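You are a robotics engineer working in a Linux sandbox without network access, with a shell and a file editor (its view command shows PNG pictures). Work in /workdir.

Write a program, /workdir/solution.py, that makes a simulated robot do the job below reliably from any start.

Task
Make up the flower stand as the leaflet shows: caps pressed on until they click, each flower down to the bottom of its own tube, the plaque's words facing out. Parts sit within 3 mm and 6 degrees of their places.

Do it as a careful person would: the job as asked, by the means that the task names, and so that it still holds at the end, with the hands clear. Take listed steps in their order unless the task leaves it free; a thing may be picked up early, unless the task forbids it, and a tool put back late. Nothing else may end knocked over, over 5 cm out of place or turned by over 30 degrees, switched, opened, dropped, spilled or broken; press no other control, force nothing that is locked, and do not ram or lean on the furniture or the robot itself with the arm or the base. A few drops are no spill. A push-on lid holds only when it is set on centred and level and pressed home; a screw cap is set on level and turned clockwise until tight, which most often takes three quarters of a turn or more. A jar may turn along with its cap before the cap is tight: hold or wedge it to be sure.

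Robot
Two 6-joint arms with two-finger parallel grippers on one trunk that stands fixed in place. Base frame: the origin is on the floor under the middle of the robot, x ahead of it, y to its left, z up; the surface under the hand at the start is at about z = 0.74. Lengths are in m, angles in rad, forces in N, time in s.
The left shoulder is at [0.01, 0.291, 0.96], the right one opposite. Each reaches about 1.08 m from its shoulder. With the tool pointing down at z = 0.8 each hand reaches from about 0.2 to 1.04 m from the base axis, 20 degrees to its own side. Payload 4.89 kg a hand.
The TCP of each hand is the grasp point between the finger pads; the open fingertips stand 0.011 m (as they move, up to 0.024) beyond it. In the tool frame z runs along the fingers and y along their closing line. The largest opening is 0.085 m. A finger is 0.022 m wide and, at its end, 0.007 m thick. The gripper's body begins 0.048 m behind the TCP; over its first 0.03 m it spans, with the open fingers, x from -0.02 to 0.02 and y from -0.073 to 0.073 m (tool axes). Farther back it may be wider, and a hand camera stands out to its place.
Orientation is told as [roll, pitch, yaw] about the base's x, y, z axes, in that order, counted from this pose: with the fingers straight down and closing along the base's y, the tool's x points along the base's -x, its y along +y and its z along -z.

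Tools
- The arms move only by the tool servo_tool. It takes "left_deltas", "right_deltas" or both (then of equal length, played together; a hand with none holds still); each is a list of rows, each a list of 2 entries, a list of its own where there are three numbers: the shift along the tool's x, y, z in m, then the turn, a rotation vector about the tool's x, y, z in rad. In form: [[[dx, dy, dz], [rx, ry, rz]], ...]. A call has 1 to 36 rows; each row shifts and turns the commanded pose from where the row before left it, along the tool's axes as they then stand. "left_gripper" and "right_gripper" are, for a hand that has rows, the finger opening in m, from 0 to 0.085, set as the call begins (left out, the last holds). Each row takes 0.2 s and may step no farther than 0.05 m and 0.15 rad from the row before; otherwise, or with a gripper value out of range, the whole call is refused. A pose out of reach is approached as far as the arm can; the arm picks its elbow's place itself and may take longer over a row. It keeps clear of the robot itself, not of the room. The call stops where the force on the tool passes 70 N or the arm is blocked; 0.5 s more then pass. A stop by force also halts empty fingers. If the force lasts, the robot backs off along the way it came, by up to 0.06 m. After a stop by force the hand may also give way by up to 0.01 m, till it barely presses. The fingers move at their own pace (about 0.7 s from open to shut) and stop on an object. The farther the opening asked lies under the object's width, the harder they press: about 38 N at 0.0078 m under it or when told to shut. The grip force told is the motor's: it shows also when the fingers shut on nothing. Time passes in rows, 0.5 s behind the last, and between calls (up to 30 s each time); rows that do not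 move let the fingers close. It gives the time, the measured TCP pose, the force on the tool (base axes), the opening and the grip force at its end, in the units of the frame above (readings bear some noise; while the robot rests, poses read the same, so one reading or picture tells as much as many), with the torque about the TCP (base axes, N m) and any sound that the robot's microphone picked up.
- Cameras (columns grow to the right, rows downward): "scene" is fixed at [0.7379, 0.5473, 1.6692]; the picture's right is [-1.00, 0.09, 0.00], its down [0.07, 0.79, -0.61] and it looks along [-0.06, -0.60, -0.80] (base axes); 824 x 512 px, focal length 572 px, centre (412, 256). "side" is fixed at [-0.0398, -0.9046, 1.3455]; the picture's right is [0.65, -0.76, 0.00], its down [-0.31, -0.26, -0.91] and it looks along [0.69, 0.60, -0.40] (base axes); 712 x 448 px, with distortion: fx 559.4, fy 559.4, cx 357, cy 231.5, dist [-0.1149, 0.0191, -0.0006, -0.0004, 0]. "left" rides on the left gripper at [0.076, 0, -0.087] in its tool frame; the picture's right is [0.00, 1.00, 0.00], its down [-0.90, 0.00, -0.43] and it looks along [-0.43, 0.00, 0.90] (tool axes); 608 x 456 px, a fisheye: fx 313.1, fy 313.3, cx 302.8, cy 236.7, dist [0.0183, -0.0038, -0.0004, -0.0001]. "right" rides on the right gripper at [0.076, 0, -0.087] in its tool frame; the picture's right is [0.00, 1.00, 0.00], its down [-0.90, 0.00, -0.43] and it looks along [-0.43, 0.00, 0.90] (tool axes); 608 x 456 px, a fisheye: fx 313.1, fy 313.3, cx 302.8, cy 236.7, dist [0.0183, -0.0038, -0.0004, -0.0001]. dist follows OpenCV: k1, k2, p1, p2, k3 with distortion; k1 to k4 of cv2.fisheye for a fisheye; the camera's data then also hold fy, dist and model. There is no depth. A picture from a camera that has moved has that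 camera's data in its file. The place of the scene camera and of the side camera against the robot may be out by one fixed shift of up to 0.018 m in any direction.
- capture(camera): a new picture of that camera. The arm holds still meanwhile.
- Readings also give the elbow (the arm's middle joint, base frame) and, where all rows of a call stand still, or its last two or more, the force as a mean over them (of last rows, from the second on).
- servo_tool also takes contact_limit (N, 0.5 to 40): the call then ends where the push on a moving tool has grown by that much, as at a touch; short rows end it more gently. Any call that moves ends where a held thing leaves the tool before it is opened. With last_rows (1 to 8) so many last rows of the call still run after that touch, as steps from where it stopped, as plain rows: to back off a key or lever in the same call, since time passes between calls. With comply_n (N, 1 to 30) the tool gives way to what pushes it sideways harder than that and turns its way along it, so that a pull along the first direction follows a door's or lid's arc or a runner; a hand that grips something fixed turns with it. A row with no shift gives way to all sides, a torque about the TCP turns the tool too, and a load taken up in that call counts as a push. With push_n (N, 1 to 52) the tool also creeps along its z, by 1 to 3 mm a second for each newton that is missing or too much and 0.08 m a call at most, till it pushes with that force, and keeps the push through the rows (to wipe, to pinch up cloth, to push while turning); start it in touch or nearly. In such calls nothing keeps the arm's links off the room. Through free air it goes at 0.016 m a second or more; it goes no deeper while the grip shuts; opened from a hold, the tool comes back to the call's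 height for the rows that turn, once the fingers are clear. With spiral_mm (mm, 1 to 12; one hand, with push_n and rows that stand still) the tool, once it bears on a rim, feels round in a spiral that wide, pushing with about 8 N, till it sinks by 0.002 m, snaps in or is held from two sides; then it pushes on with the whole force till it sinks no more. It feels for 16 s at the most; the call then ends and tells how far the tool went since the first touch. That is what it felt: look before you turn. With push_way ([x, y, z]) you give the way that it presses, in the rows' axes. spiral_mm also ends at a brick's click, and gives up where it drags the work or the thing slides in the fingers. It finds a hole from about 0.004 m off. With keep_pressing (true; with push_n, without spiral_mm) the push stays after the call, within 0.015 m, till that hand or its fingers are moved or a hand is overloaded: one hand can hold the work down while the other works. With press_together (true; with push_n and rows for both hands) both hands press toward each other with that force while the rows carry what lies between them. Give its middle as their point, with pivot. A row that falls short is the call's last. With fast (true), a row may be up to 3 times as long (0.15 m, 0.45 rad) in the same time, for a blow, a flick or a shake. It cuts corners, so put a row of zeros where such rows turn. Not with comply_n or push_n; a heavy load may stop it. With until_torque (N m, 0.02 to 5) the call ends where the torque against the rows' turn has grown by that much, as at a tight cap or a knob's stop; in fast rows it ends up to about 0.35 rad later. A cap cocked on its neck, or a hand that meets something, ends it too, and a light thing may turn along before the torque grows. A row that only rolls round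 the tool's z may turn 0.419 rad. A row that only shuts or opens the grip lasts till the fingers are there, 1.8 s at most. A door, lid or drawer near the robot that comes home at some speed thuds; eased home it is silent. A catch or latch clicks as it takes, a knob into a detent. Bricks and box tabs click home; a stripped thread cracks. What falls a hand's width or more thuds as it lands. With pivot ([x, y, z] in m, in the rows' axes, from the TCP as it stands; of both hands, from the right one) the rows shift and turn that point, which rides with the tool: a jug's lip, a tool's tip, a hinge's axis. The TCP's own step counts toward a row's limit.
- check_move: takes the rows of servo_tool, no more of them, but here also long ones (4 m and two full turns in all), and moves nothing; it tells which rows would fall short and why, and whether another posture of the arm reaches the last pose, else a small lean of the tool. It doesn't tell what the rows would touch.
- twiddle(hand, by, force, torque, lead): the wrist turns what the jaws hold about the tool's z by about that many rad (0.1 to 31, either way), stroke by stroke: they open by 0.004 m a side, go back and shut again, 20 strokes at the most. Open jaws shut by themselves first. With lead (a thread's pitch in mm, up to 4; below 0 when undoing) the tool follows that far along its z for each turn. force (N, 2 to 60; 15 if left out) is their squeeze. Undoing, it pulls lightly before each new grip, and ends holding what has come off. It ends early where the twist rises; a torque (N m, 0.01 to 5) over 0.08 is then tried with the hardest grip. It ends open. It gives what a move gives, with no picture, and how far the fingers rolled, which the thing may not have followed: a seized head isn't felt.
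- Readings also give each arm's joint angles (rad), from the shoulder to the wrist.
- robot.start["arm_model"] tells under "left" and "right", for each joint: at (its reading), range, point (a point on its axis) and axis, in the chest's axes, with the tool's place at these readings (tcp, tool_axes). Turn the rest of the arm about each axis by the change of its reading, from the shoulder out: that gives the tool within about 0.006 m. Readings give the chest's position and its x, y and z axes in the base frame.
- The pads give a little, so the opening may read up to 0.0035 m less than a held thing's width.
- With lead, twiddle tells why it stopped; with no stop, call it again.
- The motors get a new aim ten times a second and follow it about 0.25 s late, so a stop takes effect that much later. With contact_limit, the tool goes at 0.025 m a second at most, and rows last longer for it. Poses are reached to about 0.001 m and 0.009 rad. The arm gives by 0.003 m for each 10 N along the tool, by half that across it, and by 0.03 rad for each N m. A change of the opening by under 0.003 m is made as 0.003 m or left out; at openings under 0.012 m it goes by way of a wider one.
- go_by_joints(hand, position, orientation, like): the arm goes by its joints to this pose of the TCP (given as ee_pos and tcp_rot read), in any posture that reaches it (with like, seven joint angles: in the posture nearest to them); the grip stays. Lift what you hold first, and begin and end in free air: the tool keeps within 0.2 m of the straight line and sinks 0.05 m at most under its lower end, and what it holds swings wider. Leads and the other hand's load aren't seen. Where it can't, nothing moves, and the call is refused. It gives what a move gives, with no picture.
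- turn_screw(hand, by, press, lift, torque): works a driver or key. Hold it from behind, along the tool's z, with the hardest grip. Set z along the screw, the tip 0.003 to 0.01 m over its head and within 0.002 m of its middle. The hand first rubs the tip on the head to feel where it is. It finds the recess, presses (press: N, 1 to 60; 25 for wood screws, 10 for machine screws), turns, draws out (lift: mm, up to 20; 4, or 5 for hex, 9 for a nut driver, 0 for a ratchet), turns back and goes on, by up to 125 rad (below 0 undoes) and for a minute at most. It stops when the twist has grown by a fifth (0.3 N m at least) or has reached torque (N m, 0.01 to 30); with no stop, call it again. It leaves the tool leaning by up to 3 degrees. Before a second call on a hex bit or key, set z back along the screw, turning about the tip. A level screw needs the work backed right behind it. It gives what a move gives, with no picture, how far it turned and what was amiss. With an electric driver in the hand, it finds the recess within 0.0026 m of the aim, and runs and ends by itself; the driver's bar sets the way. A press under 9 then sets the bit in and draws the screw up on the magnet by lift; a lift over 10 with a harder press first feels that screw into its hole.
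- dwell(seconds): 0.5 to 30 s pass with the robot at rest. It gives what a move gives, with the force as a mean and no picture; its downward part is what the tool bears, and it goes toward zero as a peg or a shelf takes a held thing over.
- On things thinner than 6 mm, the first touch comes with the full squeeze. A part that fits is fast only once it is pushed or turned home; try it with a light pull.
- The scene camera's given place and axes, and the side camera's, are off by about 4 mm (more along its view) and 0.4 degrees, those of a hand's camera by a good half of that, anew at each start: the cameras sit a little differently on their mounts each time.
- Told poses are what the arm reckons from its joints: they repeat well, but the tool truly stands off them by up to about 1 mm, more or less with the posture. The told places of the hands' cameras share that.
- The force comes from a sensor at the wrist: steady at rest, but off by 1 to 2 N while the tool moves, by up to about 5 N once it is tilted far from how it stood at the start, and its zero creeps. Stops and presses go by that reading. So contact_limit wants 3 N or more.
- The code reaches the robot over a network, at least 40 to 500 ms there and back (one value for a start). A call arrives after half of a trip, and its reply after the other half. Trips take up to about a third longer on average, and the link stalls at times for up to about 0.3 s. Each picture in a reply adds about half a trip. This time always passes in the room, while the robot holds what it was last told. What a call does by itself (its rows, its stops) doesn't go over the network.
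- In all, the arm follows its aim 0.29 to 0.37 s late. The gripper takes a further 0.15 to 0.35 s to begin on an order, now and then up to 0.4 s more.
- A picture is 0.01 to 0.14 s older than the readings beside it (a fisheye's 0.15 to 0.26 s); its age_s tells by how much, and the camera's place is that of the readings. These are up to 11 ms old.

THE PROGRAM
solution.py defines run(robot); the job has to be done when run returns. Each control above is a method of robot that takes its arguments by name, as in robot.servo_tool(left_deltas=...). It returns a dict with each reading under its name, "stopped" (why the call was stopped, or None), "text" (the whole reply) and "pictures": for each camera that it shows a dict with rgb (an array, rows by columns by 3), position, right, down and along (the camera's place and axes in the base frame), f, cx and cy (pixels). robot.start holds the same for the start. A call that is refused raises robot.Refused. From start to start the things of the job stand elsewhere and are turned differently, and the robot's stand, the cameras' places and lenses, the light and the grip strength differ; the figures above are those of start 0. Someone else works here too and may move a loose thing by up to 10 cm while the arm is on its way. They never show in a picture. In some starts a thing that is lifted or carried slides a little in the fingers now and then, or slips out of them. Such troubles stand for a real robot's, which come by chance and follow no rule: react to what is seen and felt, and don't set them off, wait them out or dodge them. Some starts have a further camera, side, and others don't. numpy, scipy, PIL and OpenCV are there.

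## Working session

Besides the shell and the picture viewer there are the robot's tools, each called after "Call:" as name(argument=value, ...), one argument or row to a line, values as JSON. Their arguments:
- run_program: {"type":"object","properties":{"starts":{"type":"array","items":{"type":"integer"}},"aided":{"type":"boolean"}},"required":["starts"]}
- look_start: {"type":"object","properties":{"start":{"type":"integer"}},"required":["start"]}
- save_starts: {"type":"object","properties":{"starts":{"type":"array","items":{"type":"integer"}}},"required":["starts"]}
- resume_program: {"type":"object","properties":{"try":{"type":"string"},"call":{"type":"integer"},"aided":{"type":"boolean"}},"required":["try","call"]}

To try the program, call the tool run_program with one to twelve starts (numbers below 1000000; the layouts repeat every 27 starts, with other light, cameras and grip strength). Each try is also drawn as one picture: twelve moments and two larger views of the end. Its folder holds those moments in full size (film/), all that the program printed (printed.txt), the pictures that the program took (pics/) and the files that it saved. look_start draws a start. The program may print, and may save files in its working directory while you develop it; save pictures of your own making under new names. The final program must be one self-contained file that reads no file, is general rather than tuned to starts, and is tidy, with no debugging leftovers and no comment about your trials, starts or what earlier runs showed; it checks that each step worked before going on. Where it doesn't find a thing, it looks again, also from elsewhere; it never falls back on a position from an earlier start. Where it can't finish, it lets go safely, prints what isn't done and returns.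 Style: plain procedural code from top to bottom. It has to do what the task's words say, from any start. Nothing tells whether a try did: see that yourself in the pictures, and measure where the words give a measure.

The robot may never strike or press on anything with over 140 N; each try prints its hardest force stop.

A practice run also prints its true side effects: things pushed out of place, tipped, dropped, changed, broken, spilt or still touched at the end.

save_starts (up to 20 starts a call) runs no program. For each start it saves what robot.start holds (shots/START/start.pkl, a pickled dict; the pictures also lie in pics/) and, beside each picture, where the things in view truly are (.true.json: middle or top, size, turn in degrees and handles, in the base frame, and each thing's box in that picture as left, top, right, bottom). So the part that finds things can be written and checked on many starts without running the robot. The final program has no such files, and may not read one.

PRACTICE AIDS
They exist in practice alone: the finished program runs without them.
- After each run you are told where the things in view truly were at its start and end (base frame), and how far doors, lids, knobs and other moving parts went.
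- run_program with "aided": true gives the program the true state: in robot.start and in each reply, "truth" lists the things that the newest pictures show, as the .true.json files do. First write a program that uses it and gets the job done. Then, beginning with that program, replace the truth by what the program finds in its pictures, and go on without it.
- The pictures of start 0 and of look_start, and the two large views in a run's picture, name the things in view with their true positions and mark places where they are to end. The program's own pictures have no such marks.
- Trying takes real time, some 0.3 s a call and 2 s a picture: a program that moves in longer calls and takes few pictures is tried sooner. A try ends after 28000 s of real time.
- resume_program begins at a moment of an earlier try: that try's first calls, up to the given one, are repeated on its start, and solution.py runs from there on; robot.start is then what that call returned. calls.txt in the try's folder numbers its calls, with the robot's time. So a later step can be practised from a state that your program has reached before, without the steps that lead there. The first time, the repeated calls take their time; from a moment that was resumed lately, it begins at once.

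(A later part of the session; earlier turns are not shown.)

```bash
cd /workdir; cat src/a_geometry.py src/b_models.py
```

```text
"""Makes up the flower stand: posts, plaque, top rail, tubes, caps and flowers."""
import itertools
import math

import cv2
import numpy as np
from numpy.linalg import inv
from scipy import ndimage
from scipy.spatial import cKDTree
from scipy.spatial.transform import Rotation

HANDS = ('left', 'right')
OTHER = {'left': 'right', 'right': 'left'}
SIDE = {'left': 1.0, 'right': -1.0}
TABLE = 0.74
WIDE = 0.085
EX, EY, UP = np.eye(3)
DOWNWARD = np.diag([-1.0, 1.0, -1.0, 1.0])
S = {}


class Trouble(Exception):
    """A step did not work; it may be tried again."""


# ------------------------------------------------------------------ geometry

def shift(x=0.0, y=0.0, z=0.0):
    T = np.eye(4)
    T[:3, 3] = x, y, z
    return T


def turn(x=0.0, y=0.0, z=0.0):
    T = np.eye(4)
    T[:3, :3] = cv2.Rodrigues(np.array([x, y, z], float))[0]
    return T


def small(v):
    return shift(*v[:3]) @ turn(*v[3:])


def apply(T, points):
    return np.asarray(points) @ T[:3, :3].T + T[:3, 3]


def rotvec(T):
    return Rotation.from_matrix(T[:3, :3]).as_rotvec()


def norm(v):
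    return np.linalg.norm(v, axis=-1)


def unit(v):
    v = np.asarray(v, float)
    return v / (norm(v)[..., None] + 1e-12)


def wrap(a):
    return (a + np.pi) % (2 * np.pi) - np.pi


def angle(a, b):
    return math.atan2(norm(np.cross(a, b)), np.dot(a, b))


def swing(a, b):
    """The least turn that brings direction a to direction b."""
    return turn(*unit(np.cross(a, b)) * angle(a, b))


def frame(origin, z, y):
    """The pose at origin with its z along z and its y as near to y as may be."""
    z = unit(z)
    x = np.cross(y, z)
    x = unit(x if norm(x) > 1e-6 else np.cross(np.roll(y, 1), z))
    T = shift(*origin)
    T[:3, :3] = np.column_stack([x, np.cross(z, x), z])
    return T


def placed(T, origin):
    return shift(*(origin - T[:3, 3])) @ T


def at_height(T, z):
    return shift(z=z - T[2, 3]) @ T


def apart(A, B):
    """Distance and angle between two poses."""
    return norm(A[:3, 3] - B[:3, 3]), norm(rotvec(inv(A) @ B))


def tool_pose(p, yaw=0.0, lean=0.0):
    """Tool pose at p. With lean > 0 the fingers point that far towards the heading yaw."""
    return shift(*p) @ turn(z=yaw) @ turn(y=-lean) @ DOWNWARD


def box(centre, size):
    return np.array([np.subtract(centre, np.divide(size, 2)), np.add(centre, np.divide(size, 2))])


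def box_distance(points, boxes):
    """Signed distance from each point to the nearest box."""
    d = np.abs(points[:, None] - boxes.mean(1)) - (boxes[:, 1] - boxes[:, 0]) / 2
    return (norm(np.maximum(d, 0)) + np.minimum(d.max(2), 0)).min(1)


def box_points(boxes, pitch, skin=True):
    """A lattice of points on the boxes' surfaces, or throughout them."""
    out = []
    for low, high in boxes:
        axes = [np.linspace(a, b, math.ceil((b - a) / pitch) + 1) for a, b in zip(low, high)]
        p = np.stack(np.meshgrid(*axes), -1).reshape(-1, 3)
        out.append(p[((p == low) | (p == high)).any(1)] if skin else p)
    return np.vstack(out)


def first_hit(eye, points, solids):
    """At what share of the way from the eye to each point the first solid is met. A solid is a pose with its boxes."""
    out = np.ones(len(points))
    for T, boxes in solids:
        start = apply(inv(T), eye)
        way = apply(inv(T), points) - start
        t = (boxes - start)[None] / (way[:, None, None] + 1e-12)
        enter, leave = t.min(2).max(2), t.max(2).min(2)
        out = np.minimum(out, np.where((enter < leave) & (leave > 0), enter, 1).min(1))
    return out


def hidden(eye, points, solids):
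    return first_hit(eye, points, solids) < 1


# ------------------------------------------------------------------ the robot's shape

def fingertip(opening):
    """How far the fingertips stand beyond the TCP."""
    return math.sqrt(0.0575 ** 2 - (opening / 2 - 0.0055) ** 2) - 0.033


def hand_boxes(opening):
    """Boxes round the fingers, the gripper's body and its camera, in the tool frame."""
    h, t = opening / 2, fingertip(opening)
    finger = np.array([[(-0.011, h, t - 0.012), (0.011, h + 0.009, t)],
                       [(-0.011, h, t - 0.038), (0.011, h + 0.016, t - 0.012)],
                       [(-0.0135, h + 0.002, t - 0.05), (0.0135, h + 0.031, t - 0.036)],
                       [(-0.0195, h / 2, t - 0.072), (0.0195, h / 2 + 0.048, t - 0.048)]])
    body = np.array([[(-0.02, -0.07, -0.11), (0.02, 0.07, -0.05)],
                     [(-0.038, -0.04, -0.16), (0.038, 0.04, -0.075)],
                     [(0.04, -0.025, -0.13), (0.108, 0.025, -0.072)]])
    return np.vstack([finger, np.sort(finger * (1, -1, 1), axis=1), body])


def arm_solution(hand, T):
    """Joint angles, spare reach and the corners of the arm's links at a tool pose."""
    side, z = SIDE[hand], T[:3, 2]
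    root = np.array([0.06, 0.42 * side, 0.96])
    w = T[:3, 3] - 0.242 * z - root
    heading = math.atan2(w[1], w[0]) + side * math.asin(0.134 / max(math.hypot(w[0], w[1]), 0.14))
    u = np.array([math.cos(heading), math.sin(heading), 0.0])
    n = np.array([-u[1], u[0], 0.0])
    a = unit([-z[2] * n[1], z[2] * n[0], z[0] * n[1] - z[1] * n[0]])
    wrist = w - 0.1 * a
    r, h = wrist @ u, wrist[2]
    elbow = math.acos(min(1.0, max(-1.0, (r * r + h * h - 0.425 ** 2 - 0.392 ** 2) / (2 * 0.425 * 0.392))))
    shoulder = math.atan2(r, h) - math.atan2(0.392 * math.sin(elbow), 0.425 + 0.392 * math.cos(elbow))
    pitch = shoulder + elbow + math.atan2(a[2], a @ u)
    bend = math.acos(min(1.0, max(-1.0, side * (z @ n))))
    roll = math.atan2(a @ T[:3, 1], -a @ T[:3, 0])
    middle = 0.425 * (math.sin(shoulder) * u + math.cos(shoulder) * UP)
    links = root + np.array([w + 0.09 * z, w, wrist, r * u + h * UP, middle, middle - 0.134 * side * n, -0.134 * side * n])
    return np.array([heading, shoulder, elbow, pitch, bend, roll]), 0.817 - math.hypot(r, h), links


def ease(hand, T):
    """How well the arm reaches a pose: 1 for easily, 0 or less for not at all."""
    (heading, _, elbow, pitch, bend, roll), spare, links = arm_solution(hand, T)
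    off_trunk = math.hypot(max(abs(links[5, 0]) - 0.2, 0.0), max(SIDE[hand] * links[5, 1], 0.0))
    return min(1.0, (spare - 0.012) / 0.06, (2.6 - elbow) / 0.3, (pitch + 1.0) / 0.3, (bend - 0.56) / 0.15, (2.79 - bend) / 0.3,
               (2.95 - abs(roll)) / 0.2, (SIDE[hand] * heading + 1.25) / 0.2, (off_trunk - 0.11) / 0.03)


def arm_points(hand, T):
    """Points along the middle of the arm's links, from the wrist to the shoulder."""
    links = arm_solution(hand, T)[2]
    return np.vstack([np.linspace(a, b, n) for a, b, n in zip(links, links[1:], (3, 4, 4, 10, 3, 8))])


# ------------------------------------------------------------------ the parts' shapes
# A row of edges holds a point, the edge's direction and the normals of the two faces that meet there.

def line_edges(a, b, n1, n2, pitch):
    count = max(2, round(norm(b - a) / pitch))
    share = np.linspace(0.0, 1.0, count) * 0.9 + 0.05 if count > 4 else np.linspace(0.25, 0.75, count)
    return np.hstack([a + share[:, None] * (b - a), np.tile(np.r_[unit(b - a), n1, n2], (count, 1))])


def box_edges(corners, pitch=0.004):
    centre, half, out = corners.mean(0), np.diag(corners[1] - corners[0]) / 2, []
    for k, s, t in itertools.product(range(3), (-1, 1), (-1, 1)):
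        a, b = s * half[k - 1], t * half[k - 2]
        out.append(line_edges(centre + a + b - half[k], centre + a + b + half[k], unit(a), unit(b), pitch))
    return np.vstack(out)


def rim_edges(centre, radius, facing, outward, count=24):
    a = (np.arange(count) + 0.5) * 2 * np.pi / count
    radial = np.stack([np.cos(a), np.sin(a), 0 * a], 1)
    return np.hstack([centre + radius * radial, np.cross(UP, radial), np.tile(facing * UP, (count, 1)), outward * radial])


def slot_edges(centre, size, facing):
    half, out = np.diag([size[0], size[1], 0.0]) / 2, []
    for k, s in itertools.product((0, 1), (-1, 1)):
        middle = centre + s * half[k]
        out.append(line_edges(middle - half[1 - k], middle + half[1 - k], facing * UP, -s * unit(half[k]), 0.004))
    return np.vstack(out)


def hole_edges(y, z, facing):
    """The row of four round holes between two mortises that base and rail share."""
    return np.vstack([rim_edges((x, y, z), 0.0135, facing, -1) for x in SOCKETS]
                     + [slot_edges((x, y, z), (0.0112, 0.0312), facing) for x in MORTISES])


def shape(colour, boxes, edges=(), holes=(), barrel=None, flips=()):
    """A part's model. A barrel is (radius, low end, high end) round z; flips are the turns that leave it alike."""
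    boxes = np.array(boxes)
    edges = np.vstack([np.zeros((0, 12)), *edges] + ([] if barrel else [box_edges(b) for b in boxes]))
    holes = np.vstack([np.zeros((0, 12)), *holes])
    skin = box_points(boxes, 0.012 if colour == 'paper' else 0.005)
    alike = [np.eye(4)] + [turn(*np.pi * axis) for axis in flips]
    if barrel:
        skin[:, :2] *= 1.12 * np.abs(skin[:, :2]).max(1, keepdims=True) / (norm(skin[:, :2])[:, None] + 1e-9)
        alike = [turn(z=a) for a in np.arange(24) * np.pi / 12]
    return dict(colour=colour, boxes=boxes, edges=edges, holes=holes, barrel=barrel, skin=skin, alike=alike)


def flower_shape(stem, neck, length, width):
    """Stem, calyx and head. The origin is the stem's tip; z runs up the stem."""
    boxes = [box((0, 0, (low + high) / 2), (size, size, high - low))
             for low, high, size in ((0, stem, 0.005), (stem, neck, 0.011), (neck, length, 0.9 * width))]
    return shape('stem', boxes, [rim_edges((0, 0, 0), 0.0027, -1, 1, 8)], barrel=(0.0027, 0.0, stem))


SOCKETS = (-0.093, -0.031, 0.031, 0.093)
MORTISES = (-0.137, 0.137)
ROW, SLOT = 0.008, -0.030
FLOWERS = {'rose': (0.136, 0.148, 0.184, 0.045), 'daisy': (0.175, 0.183, 0.196, 0.052),
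           'gerbera': (0.142, 0.148, 0.159, 0.055), 'carnation': (0.163, 0.18, 0.219, 0.051)}
SHAPES = {
    'base': shape('slate', [box((0, 0, -0.012), (0.32, 0.084, 0.024))],
                  holes=[hole_edges(ROW, 0, 1), slot_edges((0, SLOT, 0), (0.0712, 0.0042), 1)]),
    'rail': shape('walnut', [box((0, 0, 0), (0.31, 0.048, 0.012))],
                  holes=[hole_edges(0, 0.006, 1), hole_edges(0, -0.006, -1)], flips=(EX, EY, UP)),
    'post': shape('walnut', [box((0, 0, 0), (0.018, 0.048, 0.0514)), box((0, 0, 0), (0.01, 0.03, 0.0794))], flips=(EX, EY, UP)),
    'plaque': shape('warm', [box((0, 0, 0), (0.07, 0.003, 0.052))]),
    'holder': shape('warm', [box((0, 0, 0), (0.07, 0.003, 0.052)), box((0, 0, -0.022), (0.1, 0.04, 0.02))]),
    'block': shape('warm', [box((0, 0, -0.022), (0.1, 0.04, 0.02))]),
    'leaflet': shape('paper', [box((0, 0.002, 0), (0.42, 0.004, 0.314))]),
    'backdrop': shape('paper', [box((0, 0.15, 0.08), (0.254, 0.08, 0.16)), box((0, 0.238, 0.25), (1.7, 0.001, 0.5))]),
    'tube': shape('glass', [box((0, 0, 0), (0.022, 0.022, 0.115))], [rim_edges((0, 0, 0.0575), 0.0125, 1, 1)],
                  barrel=(0.0125, -0.045, 0.0575)),
    'tint': shape('glass', [box((0, 0, 0), (0.022, 0.022, 0.115))],
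                  [rim_edges((0, 0, 0.0575), 0.0125, 1, 1), rim_edges((0, 0, -0.058), 0.0105, -1, 1, 16)], barrel=(0.0106, -0.055, 0.052)),
    'cap': shape('rubber', [box((0, 0, 0), (0.028, 0.028, 0.014))],
                 [rim_edges((0, 0, z), 0.0155, np.sign(z), 1, 36) for z in (-0.007, 0.007)],
                 [rim_edges((0, 0, 0.007), 0.006, 1, -1, 12)], barrel=(0.0155, -0.007, 0.007)),
    **{name: flower_shape(*sizes) for name, sizes in FLOWERS.items()}}

PARTS = ('rail', 'post', 'plaque', 'tube', 'cap', *FLOWERS)

# The slots in the order of work: the part, where its origin ends in the base's frame, and how far it goes in.
HOLE_DEPTH, TUBE_TOP, FLOWER_DEPTH = 0.016, 0.099, 0.1155
SLOTS = ([('post', (x, ROW, 0.0257), 0.0148) for x in MORTISES]
         + [('plaque', (0, SLOT, 0.026 - HOLE_DEPTH), HOLE_DEPTH), ('rail', (0, ROW, 0.0574), 0.0148)]
         + [('tube', (x, ROW, TUBE_TOP - 0.0575), 0.0634 + HOLE_DEPTH) for x in SOCKETS]
         + [('cap', (x, ROW, TUBE_TOP - 0.002), 0.009) for x in SOCKETS]
         + sorted([(name, (x, ROW, TUBE_TOP + 0.005 - FLOWER_DEPTH), FLOWER_DEPTH) for name, x in zip(FLOWERS, SOCKETS)],
                  key=lambda entry: FLOWERS[entry[0]][2]))

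# The room that the stand takes up, in the base's frame.
ENVELOPE = np.array([box((0, ROW, 0.1), (0.32, 0.05, 0.2)), box((0, SLOT, 0.05), (0.08, 0.02, 0.1))])

# Shut jaws would crush a stem. These openings, 5 mm or more apart, are reached exactly and keep the squeeze light.
STEM_GRIP = (0.010, 0.0047)
```

```bash
cd /workdir; cat src/c_camera.py src/d_survey.py
```

```text
# ------------------------------------------------------------------ pictures

MOUNT = frame((0.0757, 0, -0.0875), (-0.43, 0, 0.9028), -EX)

# Colours by their difference from the table's: hue in degrees, strength, and the log of brightness.
COLOURS = {'table': ((-181, 181), (0.0, 0.06), (-1.2, 9)),
           'paper': ((-155, -100), (0.045, 0.115), (-0.05, 9)),
           'slate': ((-150, -108), (0.145, 0.28), (-2.5, 0.2)),
           'grey': ((-165, -95), (0.0, 0.28), (-1.2, 9)),
           'walnut': ((-20, 54), (0.07, 0.55), (-2.2, -0.2)),
           'warm': ((35, 80), (0.06, 0.55), (-0.9, 9)),
           'glass': ((72, 165), (0.06, 0.33), (-0.7, 0.3)),
           'rubber': ((145, 170), (0.55, 9), (-2.2, 9)),
           'stem': ((104, 134), (0.17, 0.9), (-1.6, 0.1)),
           'rose': ((30, 62), (0.55, 9), (-2.2, 9)),
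           'daisy': ((-64, -40), (0.18, 0.58), (-2.2, 9)),
           'gerbera': ((-34, 2), (0.25, 9), (-2.2, 9)),
           'carnation': ((84, 103), (0.35, 9), (-2.2, 9)),
           'usable': ((-181, 181), (0.0, 99), (-99, 99))}
BIT = {name: 1 << k for k, name in enumerate(COLOURS)}


def camera_pose(view):
    return view['tool'] @ S['mount'][view['hand']] @ MOUNT


def project(view, points):
    """Pixels of base-frame points in a fisheye view."""
    x, y, z = np.moveaxis(apply(inv(camera_pose(view)).astype(points.dtype), points), -1, 0)
    f, fy, cx, cy, k = view['lens']
    r = np.sqrt(x * x + y * y) + 1e-9
    t = np.arctan2(r, z)
    q = np.minimum(t * t, 2.5)
    s = t * (1 + q * (k[0] + q * (k[1] + q * (k[2] + q * k[3])))) / r
    return np.stack([cx + f * x * s, cy + fy * y * s], -1)


def sample(image, uv, smooth=True):
    """The image's values at pixels; zero outside."""
    flat = uv.reshape(-1, 2).astype(np.float32)
    grid = np.pad(flat, ((0, 512 - len(flat) % 512), (0, 0))).reshape(-1, 512, 2)
    out = cv2.remap(image, grid, None, cv2.INTER_LINEAR if smooth else cv2.INTER_NEAREST)
    return out.reshape((-1,) + image.shape[2:])[:len(flat)].reshape(uv.shape[:-1] + image.shape[2:])


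def light_at(view, uv):
    """The light at pixels, as a share of the table's."""
    return sample(view['light'], uv) * np.float32(1 / 2000)


def shows(view, colour, points):
    return sample(view['colours'], project(view, points), False) & BIT[colour] > 0


def coarse_rays(view):
    """The directions of every fourth pixel in the base frame, and their angles off the camera's axis."""
    f, fy, cx, cy, k = view['lens']
    rows, columns = view['rgb'].shape[:2]
    x, y = np.meshgrid((np.arange(1.5, columns, 4) - cx) / f, (np.arange(1.5, rows, 4) - cy) / fy)
    r = t = np.hypot(x, y) + 1e-9
    for _ in range(4):
        t = r / np.polyval([*k[::-1], 1], t * t)
    return np.stack([x / r * np.sin(t), y / r * np.sin(t), np.cos(t)], -1) @ camera_pose(view)[:3, :3].T, t


def table_colour(view, logs, on_table):
    """The log colour of the table in this view: the commonest colour there, near what it was before."""
    values = logs[on_table]
    tint = values[:, [0, 2]] - values[:, [1]]
    known = S['tints'][view['hand']]
    centre = np.median(known, 0) if known else np.median(values, 0)
    for radius in (0.04, 0.025):
        near = norm(tint - (centre[[0, 2]] - centre[1])) < radius
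        if near.sum() < 300:
            return centre
        centre = np.median(values[near], 0)
    known.append(centre)
    return centre


def make_view(hand, picture, tool, solids):
    """A picture with its pose and each pixel's colours. The solids are the robot's parts that may hide things."""
    rgb = np.asarray(picture['rgb'])
    view = dict(hand=hand, tool=tool, rgb=rgb,
                lens=(picture['f'], picture['fy'], picture['cx'], picture['cy'], [float(k) for k in picture['dist']]))
    rays, off_axis = coarse_rays(view)
    eye = camera_pose(view)[:3, 3]
    covered = hidden(eye, eye + rays.reshape(-1, 3), solids).reshape(off_axis.shape)
    free = cv2.erode(np.uint8(~covered & (off_axis < 1.08)), np.ones((3, 3))) > 0
    logs = np.log(cv2.GaussianBlur(rgb.astype(np.float32), (0, 0), 0.7) + 2)
    floor = eye + rays * ((TABLE - eye[2]) / np.minimum(rays[..., 2:], -1e-3))
    on_table = free & (np.abs(floor[..., 0] - 0.6) < 0.3) & (np.abs(floor[..., 1]) < 0.6)
    view['table'] = table_colour(view, logs[2::4, 2::4], on_table)
    view['light'] = np.uint16(np.minimum(2000 * (rgb / np.exp(view['table'])) ** 2.2, 65535))
    red, green, blue = np.moveaxis(logs - view['table'].astype(np.float32), -1, 0)
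    measures = np.degrees(np.arctan2(green - blue, red - green)), np.hypot(green - blue, red - green), green
    view['colours'] = np.zeros(rgb.shape[:2], np.uint16)
    for name, bounds in COLOURS.items():
        inside = np.logical_and.reduce([(m >= low) & (m < high) for m, (low, high) in zip(measures, bounds)])
        view['colours'] |= inside * np.uint16(BIT[name])
    view['colours'] *= cv2.resize(np.uint8(free), rgb.shape[1::-1], interpolation=cv2.INTER_NEAREST)
    return view


def colour_mask(view, colour):
    return np.uint8(view['colours'] & BIT[colour] > 0)


# ------------------------------------------------------------------ fitting a shape to pictures

def outline(model, eye, with_holes):
    """The edges that show from an eye point, all in the part's frame, and which of them bound the part."""
    edges, holes = model['edges'], model['holes']
    rows = [edges, holes[(np.sum(holes[:, 6:9] * unit(eye - holes[:, :3]), 1) > 0.2) & with_holes]]
    if model['barrel']:
        radius, low, high = model['barrel']
        towards = unit(eye * (1, 1, 0))
        lean = min(radius / (norm(eye[:2]) + 1e-9), 1.0)
        for s in (-1, 1):
            n = lean * towards + s * math.sqrt(1 - lean * lean) * np.cross(UP, towards)
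            rows.append(line_edges(radius * n + low * UP, radius * n + high * UP, unit(n + towards), unit(n - towards), 0.004))
    rows = np.vstack(rows)
    sight = unit(eye - rows[:, :3])
    first, second = np.sum(rows[:, 6:9] * sight, 1) > 0, np.sum(rows[:, 9:] * sight, 1) > 0
    keep = (first | second) & (norm(np.cross(rows[:, 3:6], sight)) > 0.25)
    if not model['barrel']:
        keep &= ~hidden(eye, rows[:, :3], [(np.eye(4), model['boxes'] + [[2e-4], [-2e-4]])])
    return rows[keep], (first != second)[keep]


def find_edges(view, model, T, reach, by_colour, solids):
    """Looks across each edge of the posed model for the picture's edge.

    Gives rows of: the model's point, the way across, the offset found along it, a pixel's size there (zero if
    no edge was found) and whether the edge bounds the part.
    """
    eye = camera_pose(view)[:3, 3]
    if model is SHAPES['tube'] and abs(unit(eye - T[:3, 3]) @ T[:3, 2]) < 0.7:
        model = SHAPES['tint']
    rows, bounding = outline(model, apply(inv(T), eye), not by_colour)
    points, along, outward = apply(T, rows[:, :3]), rows[:, 3:6] @ T[:3, :3].T, (rows[:, 6:9] + rows[:, 9:]) @ T[:3, :3].T
    uv = project(view, points)
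    keep = (sample(colour_mask(view, 'usable'), uv, False) > 0) & ~hidden(eye, points, solids) & (bounding | (not by_colour))
    keep &= (uv.min(1) > reach + 3) & ((view['rgb'].shape[1::-1] - uv).min(1) > reach + 3)
    tinted = (rows[:, 2] < 0.055) & (model is SHAPES['tint'])
    keep &= bounding | ~tinted
    points, along, outward, uv, bounding, tinted = (a[keep] for a in (points, along, outward, uv, bounding, tinted))
    if not len(points):
        return np.zeros((0, 9))
    across = unit(np.cross(along, points - eye))
    across *= np.where(np.sum(across * outward, 1) < 0, -1, 1)[:, None]
    step = project(view, points + 1e-4 * across) - uv
    pixel = 1e-4 / norm(step)
    s = np.arange(-reach - 2, reach + 2.1, 1 / 3)
    spots = (uv[:, None, None] + s[:, None, None] * unit(step)[:, None, None]
             + np.array([-1.2, 0, 1.2])[:, None] * unit(project(view, points + 1e-4 * along) - uv)[:, None, None])
    if by_colour:
        profile = sample(colour_mask(view, model['colour']) * 255, spots).mean(2) / 255
        slope, least = -3 * ndimage.gaussian_filter1d(profile, 4, axis=1, order=1), 0.15
    else:
        light = light_at(view, spots).mean(2)
        profile = light / (2.2 * (light.mean((1, 2), keepdims=True) + 0.01) ** 0.55)
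        profile = profile @ np.array([[1 / 3, 2, 0], [1 / 3, -2, -2], [1 / 3, 0, 2]])
        slope, least = 3 * norm(ndimage.gaussian_filter1d(profile, 2.5, axis=1, order=1)), 0.018
        green = np.log(light[tinted] + 0.01) @ (-0.5, 1, -0.5)  # from the side, glass shows by its tint alone
        slope[tinted] = -1.5 * ndimage.gaussian_filter1d(green, 3.5, axis=1, order=1)
    left, middle, right, s = slope[:, 4:-6], slope[:, 5:-5], slope[:, 6:-4], s[5:-5]
    peaks = (middle > least) & (middle >= left) & (middle > right) & (middle > 0.3 * middle.max(1, keepdims=True))
    best = np.argmax(peaks * np.sqrt(np.abs(middle)) * np.exp(-(s / reach) ** 2), 1)
    left, middle, right, found = (a[np.arange(len(best)), best] for a in (left, middle, right, peaks))
    offset = s[best] + (left - right) / np.minimum(left - 2 * middle + right, -1e-9) / 6
    return np.column_stack([points, across, offset * found * pixel, pixel * found, bounding])


def lever(T, rows):
    """How the edges move across themselves as the pose T shifts and turns along its own axes."""
    across = rows[:, 3:6] @ T[:3, :3]
    return np.hstack([across, np.cross(apply(inv(T), rows[:, :3]), across)])


def solve(J, rows, drift, sigma, reach):
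    """The step that best explains the edges' offsets, heeding outliers little and the guess by its sigma."""
    found = rows[:, 7] > 0
    J, offsets = J[found] / rows[found, 7:8], rows[found, 6] / rows[found, 7]
    step, sigma = np.zeros(len(sigma)), np.asarray(sigma)
    for scale in np.geomspace(reach, reach / 4, 6):
        weight = 1 / (1 + ((offsets - J @ step) / scale) ** 2) ** 2 / max(1.0, reach / 3) ** 2
        step = np.linalg.solve(J.T @ (J * weight[:, None]) + np.diag(sigma ** -2.0), J.T @ (weight * offsets) - drift / sigma ** 2)
    return step


def fit(kind, guess, views, sigma, rough=(), fine=(3, 2, 1.5), solids=()):
    """Fits a part's pose to the views, first by its colour and then by the pictures' edges.

    Gives the pose and the share of the part's outline that the pictures bear out.
    """
    model, T = SHAPES[kind], guess
    for by_colour, reach in [(True, r) for r in rough] + [(False, r) for r in fine]:
        rows = np.vstack([find_edges(view, model, T, reach, by_colour, solids) for view in views])
        drift = inv(guess) @ T
        T = T @ small(solve(lever(T, rows), rows, np.r_[drift[:3, 3], rotvec(drift)], sigma, reach))
    met = np.abs(rows[:, 6]) < 0.7 * reach * rows[:, 7]
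    support = met[rows[:, 8] > 0].sum() / (rows[:, 8].sum() + 5)
    if kind in ('base', 'rail'):  # only ends and holes tell where a long part is along its length
        crosswise = met[np.abs(rows[:, 3:6] @ T[:3, 0]) > 0.7]
        support = (support + (crosswise.sum() + 5 * support) / (len(crosswise) + 5)) / 2
    return T, support


def calibrate(views, base):
    """Finds how the cameras sit on the hands from views of the base, and the base's pose with it."""
    base = at_height(base, TABLE + 0.024)
    sigma = np.r_[[0.05, 0.05, 0.0002, 0.001, 0.001, 0.5], np.tile([0.002] * 3 + [0.004] * 3 + [0.001] * 3, 2)]
    total, slack = np.zeros(len(sigma)), {hand: np.zeros(3) for hand in HANDS}
    for reach in (8, 6, 4, 3, 2, 1.5):
        J, found = [], []
        for view in views:
            rows = find_edges(view, SHAPES['base'], shift(*slack[view['hand']]) @ base, reach, False, ())
            first = 6 + 9 * HANDS.index(view['hand'])
            J.append(np.zeros((len(rows), len(sigma))))
            J[-1][:, :6] = lever(base, rows)
            J[-1][:, first:first + 9] = np.hstack([-lever(view['tool'] @ S['mount'][view['hand']] @ MOUNT, rows), rows[:, 3:6]])
            found.append(rows)
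        step = solve(np.vstack(J), np.vstack(found), total, sigma, reach)
        total += step
        base = base @ small(step[:6])
        for hand, change in zip(HANDS, step[6:].reshape(2, 9)):
            S['mount'][hand] = S['mount'][hand] @ MOUNT @ small(change[:6]) @ inv(MOUNT)
            slack[hand] += change[6:]
    return base


# ------------------------------------------------------------------ what stands where

CELL = 0.005
CORNER = np.array([0.2, -0.85, TABLE + CELL / 2])
CELLS = (210, 330, 42)
VOTED = ('paper', 'slate', 'walnut', 'warm', 'glass', 'rubber', 'stem', *FLOWERS)
LEAFLET_SLOPE = 0.522
LEAST_MERIT = {'leaflet': 0.1, 'tube': 0.15, 'post': 0.3, 'holder': 0.3, **dict.fromkeys(FLOWERS, 0.4)}


def cells_round(centre, radius):
    """A slice of the survey's grid round a place, and the places of its cells."""
    low = np.clip((np.asarray(centre[:2]) - radius - CORNER[:2]) // CELL, 0, np.subtract(CELLS[:2], 1)).astype(int)
    high = np.clip((np.asarray(centre[:2]) + radius - CORNER[:2]) // CELL + 1, low + 1, CELLS[:2]).astype(int)
    cut = np.s_[low[0]:high[0], low[1]:high[1], 0:CELLS[2]]
    axes = [np.float32(index * CELL + first) for index, first in zip(np.ogrid[cut], CORNER)]
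    return cut, np.stack(np.broadcast_arrays(*axes), -1)


def carve(view, radius):
    """Marks the cells that this view shows to be empty: a colour tells how high its thing can be at the most."""
    ceiling = np.full(view['colours'].shape, 255, np.uint8)
    for colour, millimetres in (('warm', 62), ('grey', 0), ('table', 0)):
        ceiling[colour_mask(view, colour) > 0] = millimetres
    ceiling = cv2.dilate(cv2.medianBlur(ceiling, 3), np.ones((5, 5)))
    cut, cells = cells_round(camera_pose(view)[:3, 3], radius)
    uv = project(view, cells)
    S['empty'][cut] |= 255 - sample(255 - ceiling, uv, False) < (cells[..., 2] - TABLE) * 1000
    return cut, cells, uv


def tally(views):
    """For each cell and colour, the percentage of the views that show the colour there. Listed things hide what is behind them."""
    S['empty'], seen = np.zeros(CELLS, bool), np.zeros(CELLS, np.uint8)
    votes = S['votes'] = {colour: np.zeros(CELLS, np.uint8) for colour in VOTED}
    for view in views:
        cut, cells, uv = carve(view, 0.45)
        eye, rays = camera_pose(view)[:3, 3], coarse_rays(view)[0]
        depth = first_hit(eye, eye + rays.reshape(-1, 3), solids_of(S['things'])).reshape(rays.shape[:2]).astype(np.float32)
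        thick = cv2.dilate(colour_mask(view, 'stem'), np.ones((3, 3))) * np.uint16(BIT['stem'])
        colours = sample(view['colours'] | thick, uv, False)
        colours *= norm(cells - eye.astype(np.float32)) < sample(depth, (uv - 1.5) / 4, False) + 0.005
        seen[cut] += colours & BIT['usable'] > 0
        for colour in VOTED:
            votes[colour][cut] += colours & BIT[colour] > 0
    weight, doubt = 100 * np.float32(seen > 1) / (seen + 1), np.where(S['empty'], np.float32(0.3), np.float32(1))
    for colour, count in votes.items():
        count[:] = np.rint(count * weight * (1 if colour in ('paper', 'slate', 'stem') else doubt))
    broad = ndimage.maximum_filter(ndimage.minimum_filter(votes['glass'], 9), 31)  # green furniture is no tube
    votes['glass'] -= np.minimum(votes['glass'], broad)
    votes['paper'][:CELLS[0] // 3] = 0  # nor is the floor round the robot a leaflet
    S['seen'] = seen


def mean_vote(colour, points, turns, spots):
    """The mean share of the votes at the points, for each of many ways to turn and place them."""
    out = []
    for k in range(0, len(spots), 1000):
        places = (turns[k:k + 1000] @ points.T + (spots[k:k + 1000] - CORNER)[..., None]).swapaxes(0, 1) / CELL
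        out.append(ndimage.map_coordinates(S['votes'][colour], places, np.float32, order=1, mode='nearest').mean(1) / 100)
    return np.concatenate(out)


def forget(kind, T, margin=0.006):
    """Takes a part that is accounted for out of the votes."""
    cut, cells = cells_round(T[:3, 3], 0.26)
    votes = S['votes'][SHAPES[kind]['colour']][cut]
    live = votes > 0
    votes[live] *= box_distance(apply(inv(T), cells[live]), SHAPES[kind]['boxes']) > margin


def pattern(kind):
    """Points of a part where its colour is to be, and where not, with their weights. The first of them mark its bulk."""
    model, dice = SHAPES[kind], np.random.default_rng(0)
    boxes, colour = model['boxes'], model['colour']
    low, high = boxes[:, 0].min(0), boxes[:, 1].max(0)
    if kind in FLOWERS:
        stem = np.linspace(0.004, boxes[1, 1, 2], 30)[:, None] * UP
        aside = stem + 0.014 * np.tile([EX, EY, -EX, -EY, unit(EX + EY)], (6, 1))
        bloom = boxes[2].mean(0) + dice.uniform(-0.3, 0.3, (20, 3)) * (boxes[2, 1] - boxes[2, 0])
        return [(kind, bloom, 1.0), ('stem', stem, 1.0), ('stem', aside, -1.0)]
    if kind == 'leaflet':
        (rest, height), = resting_poses(kind)
        foot = dice.uniform((-0.24, -0.1, CELL / 2), (0.24, 0.02, CELL / 2), (400, 3))
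        covered = (np.abs(foot[:, 0]) < 0.21) & (foot[:, 1] > -0.07)
        foot = apply(inv(shift(z=height) @ rest), foot)
        return [(colour, foot[covered], 1.0), (colour, foot[~covered], -1.0)]
    inside = dice.permutation(box_points(boxes, 0.004 if norm(high - low) < 0.2 else 0.008, False))[:90]
    around = dice.uniform(low - 0.014, high + 0.014, (3000, 3))
    return [(colour, inside, 1.0), (colour, around[box_distance(around, boxes) > 0.006][:150], -0.8)]


def resting_poses(kind):
    """The ways in which a part may rest: each a turn, and the heights of its origin over the table."""
    side, edge, level = turn(y=np.pi / 2), turn(x=np.pi / 2), np.eye(4)
    ways = {'base': [(level, 0.024)], 'holder': [(level, 0.032)], 'leaflet': [(turn(x=-LEAFLET_SLOPE), 0.142)],
            'rail': [(level, 0.006), (edge, 0.024)], 'post': [(level, 0.0405), (side, 0.009), (edge, 0.024)],
            'plaque': [(edge, 0.0015)], 'tube': [(level, 0.0655), (level, 0.0575), (side, 0.0125)], 'cap': [(level, 0.007), (side, 0.0155)]}
    return ways.get(kind, [])


def search(kind, rest, height, dice):
    """The pose at which the votes fit a part best, and how well: near one way of resting, or with none anywhere."""
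    terms, askew = pattern(kind), rest is None
    votes, pivot = S['votes'][terms[0][0]], terms[0][1].mean(0)
    if not askew:
        level = int(np.clip((height + rest[2, :3] @ pivot) / CELL, 0, 12))
        votes = votes[:, :, level:level + 1]
    votes = ndimage.uniform_filter(votes, 3, np.float32) if askew else votes
    cells = np.argwhere(votes > max(15, (0.7 if askew else 0.4) * votes.max()))
    if not len(cells):
        return 0.0, None
    count = 20000 if askew else 3000
    spots = cells[dice.integers(len(cells), size=count)] * CELL + CORNER
    if askew:
        turns = Rotation.from_quat(dice.normal(size=(count, 4))).as_matrix()
    else:
        span = 0.3 if kind == 'leaflet' else np.pi  # the leaflet faces the robot
        turns = Rotation.from_euler('z', dice.uniform(-span, span, count) - np.pi / 2).as_matrix() @ rest[:3, :3]
        spots[:, 2] = TABLE + height + rest[2, :3] @ pivot
    size = np.ptp(SHAPES[kind]['skin'], axis=0).max()
    for spread in np.geomspace(0.012, 0.0015, 12):
        score = sum(weight * mean_vote(colour, points - pivot, turns, spots) for colour, points, weight in terms)
        order = np.argsort(-score)[:30]
        best = score[order[0]], frame(spots[order[0]], turns[order[0], :, 2], turns[order[0], :, 1]) @ shift(*-pivot)
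        order = np.tile(order, 20)
        noise = dice.normal(0, spread, (len(order), 6)) * [1, 1, askew, askew / size, askew / size, 1.5 / size]
        noise[:30] = 0
        spots, turns = spots[order] + noise[:, :3], Rotation.from_rotvec(noise[:, 3:]).as_matrix() @ turns[order]
    return best


def nearest_views(views, place, count=5):
    """The nearest of the views that show a place."""
    screens = solids_of(loose('leaflet'))
    views = [view for view in views if shows(view, 'usable', place) and not hidden(camera_pose(view)[:3, 3], place[None], screens)]
    return sorted(views, key=lambda view: norm(camera_pose(view)[:3, 3] - place))[:count]


def freedom(kind, distance, turning):
    """How far a fit may move a part. Heavy things stay level, and a round part is not turned about its own axis."""
    if kind in ('base', 'holder'):
        return [distance, distance, 0.0003, 0.0005, 0.0005, turning]
    return [distance] * 3 + [turning, turning, 1e-6 if SHAPES[kind]['barrel'] else turning]


def solids_of(things):
    return [(thing['T'], SHAPES[thing['kind']]['boxes']) for thing in things if thing['kind'] not in ('tube', 'backdrop')]


def find(kind, views):
    """The likeliest pose of a part that is not yet accounted for, or None."""
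    least = LEAST_MERIT.get(kind, 0.2)
    dice, best = np.random.default_rng(0), (least, None)
    anywhere = [] if kind in ('holder', 'leaflet') else [(None, None)] * 2
    for rest, height in resting_poses(kind) + anywhere:
        if rest is None and best[0] > (1.1 if kind == 'tube' else 2) * least:
            break
        score, T = search(kind, rest, height, dice)
        near = nearest_views(views, apply(T, SHAPES[kind]['boxes'][0].mean(0))) if score > 0.08 else []
        if near:
            T, support = fit(kind, T, near, freedom(kind, 0.005, 0.1), (10, 6, 4), (2, 1.5), solids_of(S['things']))
            merit = score * support * (0.85 if rest is None else 1)
            S.setdefault('dbg', []).append((kind, rest is None, round(float(score), 2), round(support, 2), T))
            best = max(best, (merit, T), key=lambda item: item[0])
    return best[1]


def level_frame(kind, T):
    """The pose, for a round part turned about its own axis so that its y is level."""
    if not SHAPES[kind]['barrel']:
        return T
    return frame(T[:3, 3], T[:3, 2], np.cross(UP, T[:3, 2]) if abs(T[2, 2]) < 0.95 else EY)


def account_for(kind, T, slot=None):
    """Enters a thing in the list; from now on its model stands for it among the obstacles."""
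    thing = dict(kind=kind, T=level_frame(kind, T), slot=slot)
    S['things'].append(thing)
    forget(kind, T)
    cut, cells = cells_round(T[:3, 3], 0.26)
    footprint = cKDTree(apply(T, SHAPES[kind]['skin'])[:, :2])
    S['empty'][cut] |= (footprint.query(cells[:, :, 0, :2], distance_upper_bound=0.009)[0] < 1)[..., None]
    return thing


def loose(kind):
    return [thing for thing in S['things'] if thing['kind'] == kind and thing['slot'] is None]


def in_slot(slot):
    return next((thing for thing in S['things'] if thing['slot'] == slot), None)


def base_pose():
    return loose('base')[0]['T']


def seat(slot):
    return base_pose() @ shift(*SLOTS[slot][1])


def drop_from_list(thing):
    S['things'] = [other for other in S['things'] if other is not thing]
```

```bash
cd /workdir; cat src/e_motion.py
```

```text
# ------------------------------------------------------------------ moving

def reading(hand, name):
    return S['reading'][hand + '_' + name]


def measured(hand):
    T = shift(*reading(hand, 'ee_pos'))
    T[:3, :3] = Rotation.from_euler('xyz', reading(hand, 'tcp_rot')).as_matrix()
    return T @ DOWNWARD


def opening(hand):
    return min(WIDE, max(0.0, reading(hand, 'gripper_width')))


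def steps(A, B, step=0.045, turning=0.13):
    D = inv(A) @ B
    move = np.r_[D[:3, 3], rotvec(D)]
    count = max(1, math.ceil(max(norm(move[:3]) / step, norm(move[3:]) / turning) - 1e-6))
    return [A @ small(move * k / count) for k in range(1, count + 1)]


def sweep(hand, A, B):
    """Poses from A to B that turn the wrist the way round that stays within its range."""
    first, last = arm_solution(hand, A)[0][5], arm_solution(hand, B)[0][5]
    distance, lean = norm(B[:3, 3] - A[:3, 3]), rotvec(swing(A[:3, 2], B[:3, 2]))
    count = max(1, math.ceil(max(distance / 0.04, (norm(lean) + abs(last - first) + 2.5 * distance) / 0.14)))
    path = [A]
    for share in np.arange(1, count + 1) / count:
        T = placed(turn(*lean * share) @ A, A[:3, 3] + (B[:3, 3] - A[:3, 3]) * share)
        T = T @ turn(z=wrap(first + (last - first) * share - arm_solution(hand, T)[0][5]))
        path += steps(path[-1], T, 0.048, 0.145)
    return path[1:]


def row(A, B):
    D = inv(A) @ B
    return [D[:3, 3].tolist(), rotvec(D).tolist()]


def can_follow(hand, path):
    """Whether the robot's own check finds a path within the arm's reach and clear of the robot."""
    poses = [S['aim'][hand]] + path[::-(len(path) // 36 + 1)][::-1]
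    try:
        return not path or 'fall short' not in S['robot'].check_move(**{hand + '_deltas': list(map(row, poses, poses[1:]))})['text']
    except S['robot'].Refused:
        return False


def play(paths, grips=None, **options):
    """Moves the hands along their paths. Tells whether a touch that was asked for ended the move."""
    length = max(len(path) for path in paths.values())
    for first in range(0, length, 36):
        call, before = {}, dict(S['aim'])
        for hand, path in paths.items():
            call[hand + '_deltas'] = []
            for k in range(first, min(first + 36, length)):
                goal = path[min(k, len(path) - 1)]
                call[hand + '_deltas'].append(row(S['aim'][hand], goal))
                S['aim'][hand] = goal
            if grips and hand in grips:
                call[hand + '_gripper'] = float(grips[hand])
        try:
            S['reading'] = S['robot'].servo_tool(**call, **options)
        except S['robot'].Refused as refusal:
            S['aim'] = before
            raise Trouble('a move was refused: %s' % refusal)
        stopped = S['reading']['stopped'] or ''
        S['clicked'] |= any(sound in S['reading']['text'].partition('heard')[2] for sound in ('snap', 'click'))
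        if 'as much as was asked' in stopped:
            for hand in paths:
                way = unit(S['aim'][hand][:3, 3] - before[hand][:3, 3])
                S['aim'][hand] = shift(*way * (way @ (measured(hand) - before[hand])[:3, 3])) @ before[hand]
            return True
        if 'spiral_mm' in options and 'left the tool' not in stopped:
            S['aim'].update({hand: measured(hand) if stopped else placed(before[hand], measured(hand)[:3, 3]) for hand in paths})
        elif stopped:
            S['aim'].update({hand: measured(hand) for hand in paths})
            raise Trouble(stopped.split(';')[0])
    return False


def move(hand, path):
    """Follows a path through free air, and makes up for what the hand misses its end by."""
    goal = path[-1]
    for _ in range(3):
        play({hand: path + [goal]})
        distance, twist = apart(goal, measured(hand))
        if distance < 0.003 and twist < 0.014:
            return
        print('  short', round(distance * 1000, 1), round(twist * 1000), reading(hand, 'force'))
        if norm(reading(hand, 'force')) > 14:
            raise Trouble('the %s hand met something' % hand)
        S['aim'][hand] = measured(hand)
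        path = steps(S['aim'][hand], goal, 0.02)
    if distance > 0.02 or twist > 0.1:
        raise Trouble('the %s hand fell short of its aim' % hand)


def straight(hand, T, step=0.045):
    move(hand, steps(S['aim'][hand], T, step))


def feel(hand, way, limit, step=0.004):
    """Moves by the vector way until the push has grown by limit; tells whether it did."""
    return play({hand: steps(S['aim'][hand], shift(*way) @ S['aim'][hand], step)}, contact_limit=limit)


def set_grip(hand, width):
    play({hand: [S['aim'][hand]]}, {hand: width})


def open_wide(hand):
    if not S['held'][hand] and opening(hand) < WIDE - 0.005:
        set_grip(hand, WIDE)


def settle(hand, T, spots, tolerance):
    """Goes to T, and again until the tool's points spots are within tolerance of their places sideways."""
    path, at_rest = steps(S['aim'][hand], T, 0.02), np.array(reading(hand, 'force'))
    for _ in range(8):
        play({hand: path + [T]})
        if norm(reading(hand, 'force') - at_rest) > 8 or apart(T, measured(hand))[0] > 0.006:
            S['aim'][hand] = measured(hand)
            raise Trouble('the %s hand met something' % hand)
        miss = norm((apply(T, spots) - apply(measured(hand), spots))[..., :2]).max()
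        if miss < tolerance:
            return
        D = inv(T) @ measured(hand)
        S['aim'][hand] = T @ small(np.r_[D[:3, 3], rotvec(D)] * (0.25 if miss < 0.0008 else 0.8))
        path = [shift(0.002, 0.002, 0.002) @ T @ turn(0.013, 0.013, 0.013), T]
    if miss > 0.003:
        raise Trouble('the %s hand fell short of its aim' % hand)


# ------------------------------------------------------------------ keeping clear

def gather_obstacles(leave_out=None):
    """Collects points on all that stands on the table."""
    height = np.logical_and.accumulate(~S['empty'] & (S['seen'] > 1), axis=2).sum(2)
    level = np.arange(CELLS[2])
    skin = (level < height[..., None]) & (level >= ndimage.minimum_filter(height, 3)[..., None] - 1)
    points = [np.argwhere(skin) * CELL + CORNER]
    points += [apply(thing['T'], SHAPES[thing['kind']]['skin']) for thing in S['things'] if thing is not leave_out]
    S['obstacles'] = cKDTree(np.vstack(points))


def solid_gap(T, boxes):
    """The gap between posed boxes and the obstacles, up to 3 cm."""
    low, high = boxes[:, 0].min(0), boxes[:, 1].max(0)
    tree = S['obstacles']
    near = apply(inv(T), tree.data[tree.query_ball_point(apply(T, (low + high) / 2), norm(high - low) / 2 + 0.03)])
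    near = near[((near > low - 0.03) & (near < high + 0.03)).all(1)]
    return min(0.03, box_distance(near, boxes).min()) if len(near) else 0.03


def room_to_grip(T):
    """The gap round a hand at T whose fingers open and shut."""
    return min(solid_gap(T, hand_boxes(width)) for width in (0.0, 0.04, WIDE))


def lowest(T, boxes):
    return T[2, 3] + (boxes * T[2, :3]).min(1).sum(1).min()


def robot_solids(hand, T):
    """The hand at a pose, and what it holds."""
    solids = [(T, hand_boxes(opening(hand)))]
    if S['held'][hand]:
        solids.append((T @ S['held'][hand]['in_hand'], SHAPES[S['held'][hand]['kind']]['boxes']))
    return solids


def arm_gap(hand, T):
    """The gap between the arm's links and the table or the things on it."""
    points = arm_points(hand, T)
    return min(S['obstacles'].query(points, distance_upper_bound=0.12)[0].min(), points[:, 2].min() - TABLE) - 0.075


def rest_pose(hand):
    return tool_pose((0.34, 0.56 * SIDE[hand], 1.1))


def arms_gap(hand, T, there=None):
    """The gap between this arm at T and the other arm, as it stands or as it would with its tool there."""
    other = OTHER[hand]
    there = S['aim'][other] if there is None else there
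    mine, theirs = arm_points(hand, T), arm_points(other, there)
    gap = norm(mine[:, None] - theirs).min() - 0.15
    if norm(T[:3, 3] - there[:3, 3]) < 0.55:
        my_solids, their_solids = robot_solids(hand, T), robot_solids(other, there)
        skin = np.vstack([apply(P, box_points(boxes, 0.03)) for P, boxes in their_solids])
        for solids, points, radius in ((my_solids, theirs, 0.07), (their_solids, mine, 0.07), (my_solids, skin, 0.02)):
            gap = min([gap] + [box_distance(apply(inv(P), points), boxes).min() - radius for P, boxes in solids])
    return gap


def room_gap(hand, T):
    """The gap between the arm at T, with its load, and all else but the other arm."""
    return min([arm_gap(hand, T)] + [min(solid_gap(P, boxes), lowest(P, boxes) - TABLE) for P, boxes in robot_solids(hand, T)])


def raised(hand, T, z):
    """The pose at height z or more, drawn back towards the shoulder as far as the arm's reach needs."""
    T = at_height(T, max(z, T[2, 3]))
    back = unit((np.array([0.06, 0.42 * SIDE[hand], 0.0]) - T[:3, 3]) * (1, 1, 0))
    for _ in range(30):
        if arm_solution(hand, T)[1] > 0.015:
            break
        T = shift(*0.01 * back) @ T
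    return T


def ways_out(hand, T):
    """Poses from which the hand may rise: where it is, drawn back along its fingers, or if it is free, moved aside."""
    away = unit((T - S['aim'][OTHER[hand]])[:3, 3] * (1, 1, 0))
    aside = (away + 0.2 * UP, -EX, EY, -EY) if room_gap(hand, T) > 0.001 else ()
    return [T, T @ shift(z=-0.08)] + [shift(*0.1 * way) @ T for way in aside]


def climb_out(hand, T):
    """A path from a cramped pose up to free air, each step of it the best of some that are drawn at random."""
    dice, path = np.random.default_rng(0), [T]
    least, close = min(room_gap(hand, T), 0.004) - 0.001, min(arms_gap(hand, T), 0.0) - 0.006
    while len(path) < 40 and not all(room_gap(hand, P) > 0.014 for P in steps(path[-1], raised(hand, path[-1], 1.08), 0.02)):
        best = (-np.inf, path[-1])
        for _ in range(20):
            P = shift(*0.008 * unit(dice.normal(size=3))) @ path[-1] @ turn(*dice.normal(0, 0.025, 3))
            gap = room_gap(hand, P) if ease(hand, P) > -0.1 else -1
            merit = 0.5 * P[2, 3] - 0.5 * P[:3, 3] @ T[:3, 2] - 0.3 * P[0, 3] + 2 * min(gap, 0.02)
            if gap >= least and merit > best[0] and arms_gap(hand, P) >= close:
                best = (merit, P)
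        path.append(best[1])
    return path


def route(hand, B, lead=()):
    """A clear path to B, or None: along the poses of lead, then up, across and down, no higher than need be."""
    A, margin = lead[-1] if lead else S['aim'][hand], 0.015
    leaving, arriving = (min(room_gap(hand, T), margin) - 0.003 for T in (A, B))
    close = min(arms_gap(hand, A), 0.0) - 0.006
    verdicts = {}

    def leg(P, Q, least):
        key = P.tobytes() + Q.tobytes()
        if key not in verdicts:
            path = sweep(hand, P, Q) if apart(P, Q)[1] > 0.01 else steps(P, Q, 0.03)
            clear = all(ease(hand, T) > -0.1 and room_gap(hand, T) >= least and arms_gap(hand, T) >= close for T in path)
            verdicts[key] = path if clear else None
        return verdicts[key]

    floor = 0.93 if norm((A - B)[:2, 3]) > 0.2 else 0.0
    heights = max(A[2, 3], B[2, 3], floor) + np.array([0.0, 0.03, 0.06, 0.1, 0.15, 0.2, 0.26])
    heights = [max(min(A[2, 3], B[2, 3]), floor), *heights[heights < 1.26]]
    for detour, start, end, z in itertools.product((0.0, 0.12), ways_out(hand, A), ways_out(hand, B), heights):
        high = [raised(hand, start, z), raised(hand, end, z)]
        if detour:
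            high[1:1] = [shift(-detour, detour * SIDE[hand], 0) @ T for T in high]
        corners, path = [A, start, *high, end, B], list(lead)
        for P, Q, least in zip(corners, corners[1:], [leaving] * 2 + [margin - 0.003] * (len(high) - 1) + [arriving] * 2):
            part = leg(P, Q, least) if sum(apart(P, Q)) > 1e-5 else []
            if part is None:
                break
            path += part
        else:
            if can_follow(hand, path):
                return path
    return None


def winding_route(hand, B):
    """A clear path to B, or None, for when one of its ends is cramped."""
    back = climb_out(hand, B)
    path = route(hand, back[-1], climb_out(hand, S['aim'][hand]))
    return None if path is None else path + back[::-1]


def travel(hand, T):
    path = route(hand, T) if arms_gap(hand, T) > 0 else None
    if path is None:
        park(OTHER[hand])
        path = route(hand, T)
    if path is None:
        path = winding_route(hand, T)
    if path is None:
        raise Trouble('no clear way for the %s hand' % hand)
    move(hand, path or [T])


def park(hand, other_too=True):
    """Takes a hand to its resting place, high on its own side; if need be the other hand goes first."""
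    T = rest_pose(hand)
    if apart(S['aim'][hand], T)[0] < 0.01:
        return
    path = route(hand, T)
    if path is None and other_too:
        park(OTHER[hand], False)
        path = route(hand, T)
    if path is None:
        play({hand: climb_out(hand, S['aim'][hand])}, contact_limit=8)
        path = route(hand, T)
    if path is None:
        raise Trouble('no clear way back for the %s hand' % hand)
    move(hand, path)
    open_wide(hand)


# ------------------------------------------------------------------ looking

def look(hand):
    """Takes a picture with a hand's camera."""
    picture = S['robot'].capture(camera=hand)['pictures'][hand]
    tool = frame(picture['position'], picture['along'], picture['down']) @ inv(MOUNT)
    S['offsets'][hand].append(measured(hand)[:3, 3] - tool[:3, 3])
    tool = shift(*np.mean(S['offsets'][hand], 0)) @ tool
    other = OTHER[hand]
    return make_view(hand, picture, tool, [(tool, hand_boxes(opening(hand))[:-1]), (measured(other), hand_boxes(opening(other)))])


def viewpoint(hand, target, rate, distances, ahead=()):
    """A path to the best tool pose that has the target in the free part of the picture, or None.

    rate(eye) gives an eye point's cost. The poses ahead, which the other hand is to take, are kept clear.
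    """
    choices = []
    aside = MOUNT @ turn(x=0.15)
    for distance, rise, bearing in itertools.product(distances, (0.55, 0.75, 0.95, 1.15), np.arange(18) * np.pi / 9):
        sight = -np.array([math.cos(rise) * math.cos(bearing), math.cos(rise) * math.sin(bearing), math.sin(rise)])
        eye = target - distance * sight
        cost = rate(eye)
        for roll in np.arange(8) * np.pi / 4:
            T = frame(eye, sight, UP) @ turn(z=roll) @ inv(aside)
            lean = angle(T[:3, 2], -UP)
            if lean < 1.0:
                choices.append((cost + 0.3 * lean ** 2 + 0.03 * apart(T, S['aim'][hand])[1], T))
    for _, T in sorted(choices, key=lambda choice: choice[0]):
        if ease(hand, T) > 0.3 and all(arms_gap(hand, T, P) > 0.015 for P in (None, *ahead)) and room_gap(hand, T) > 0.018:
            path = route(hand, T)
            if path is not None:
                return path + [T]
    return None
```

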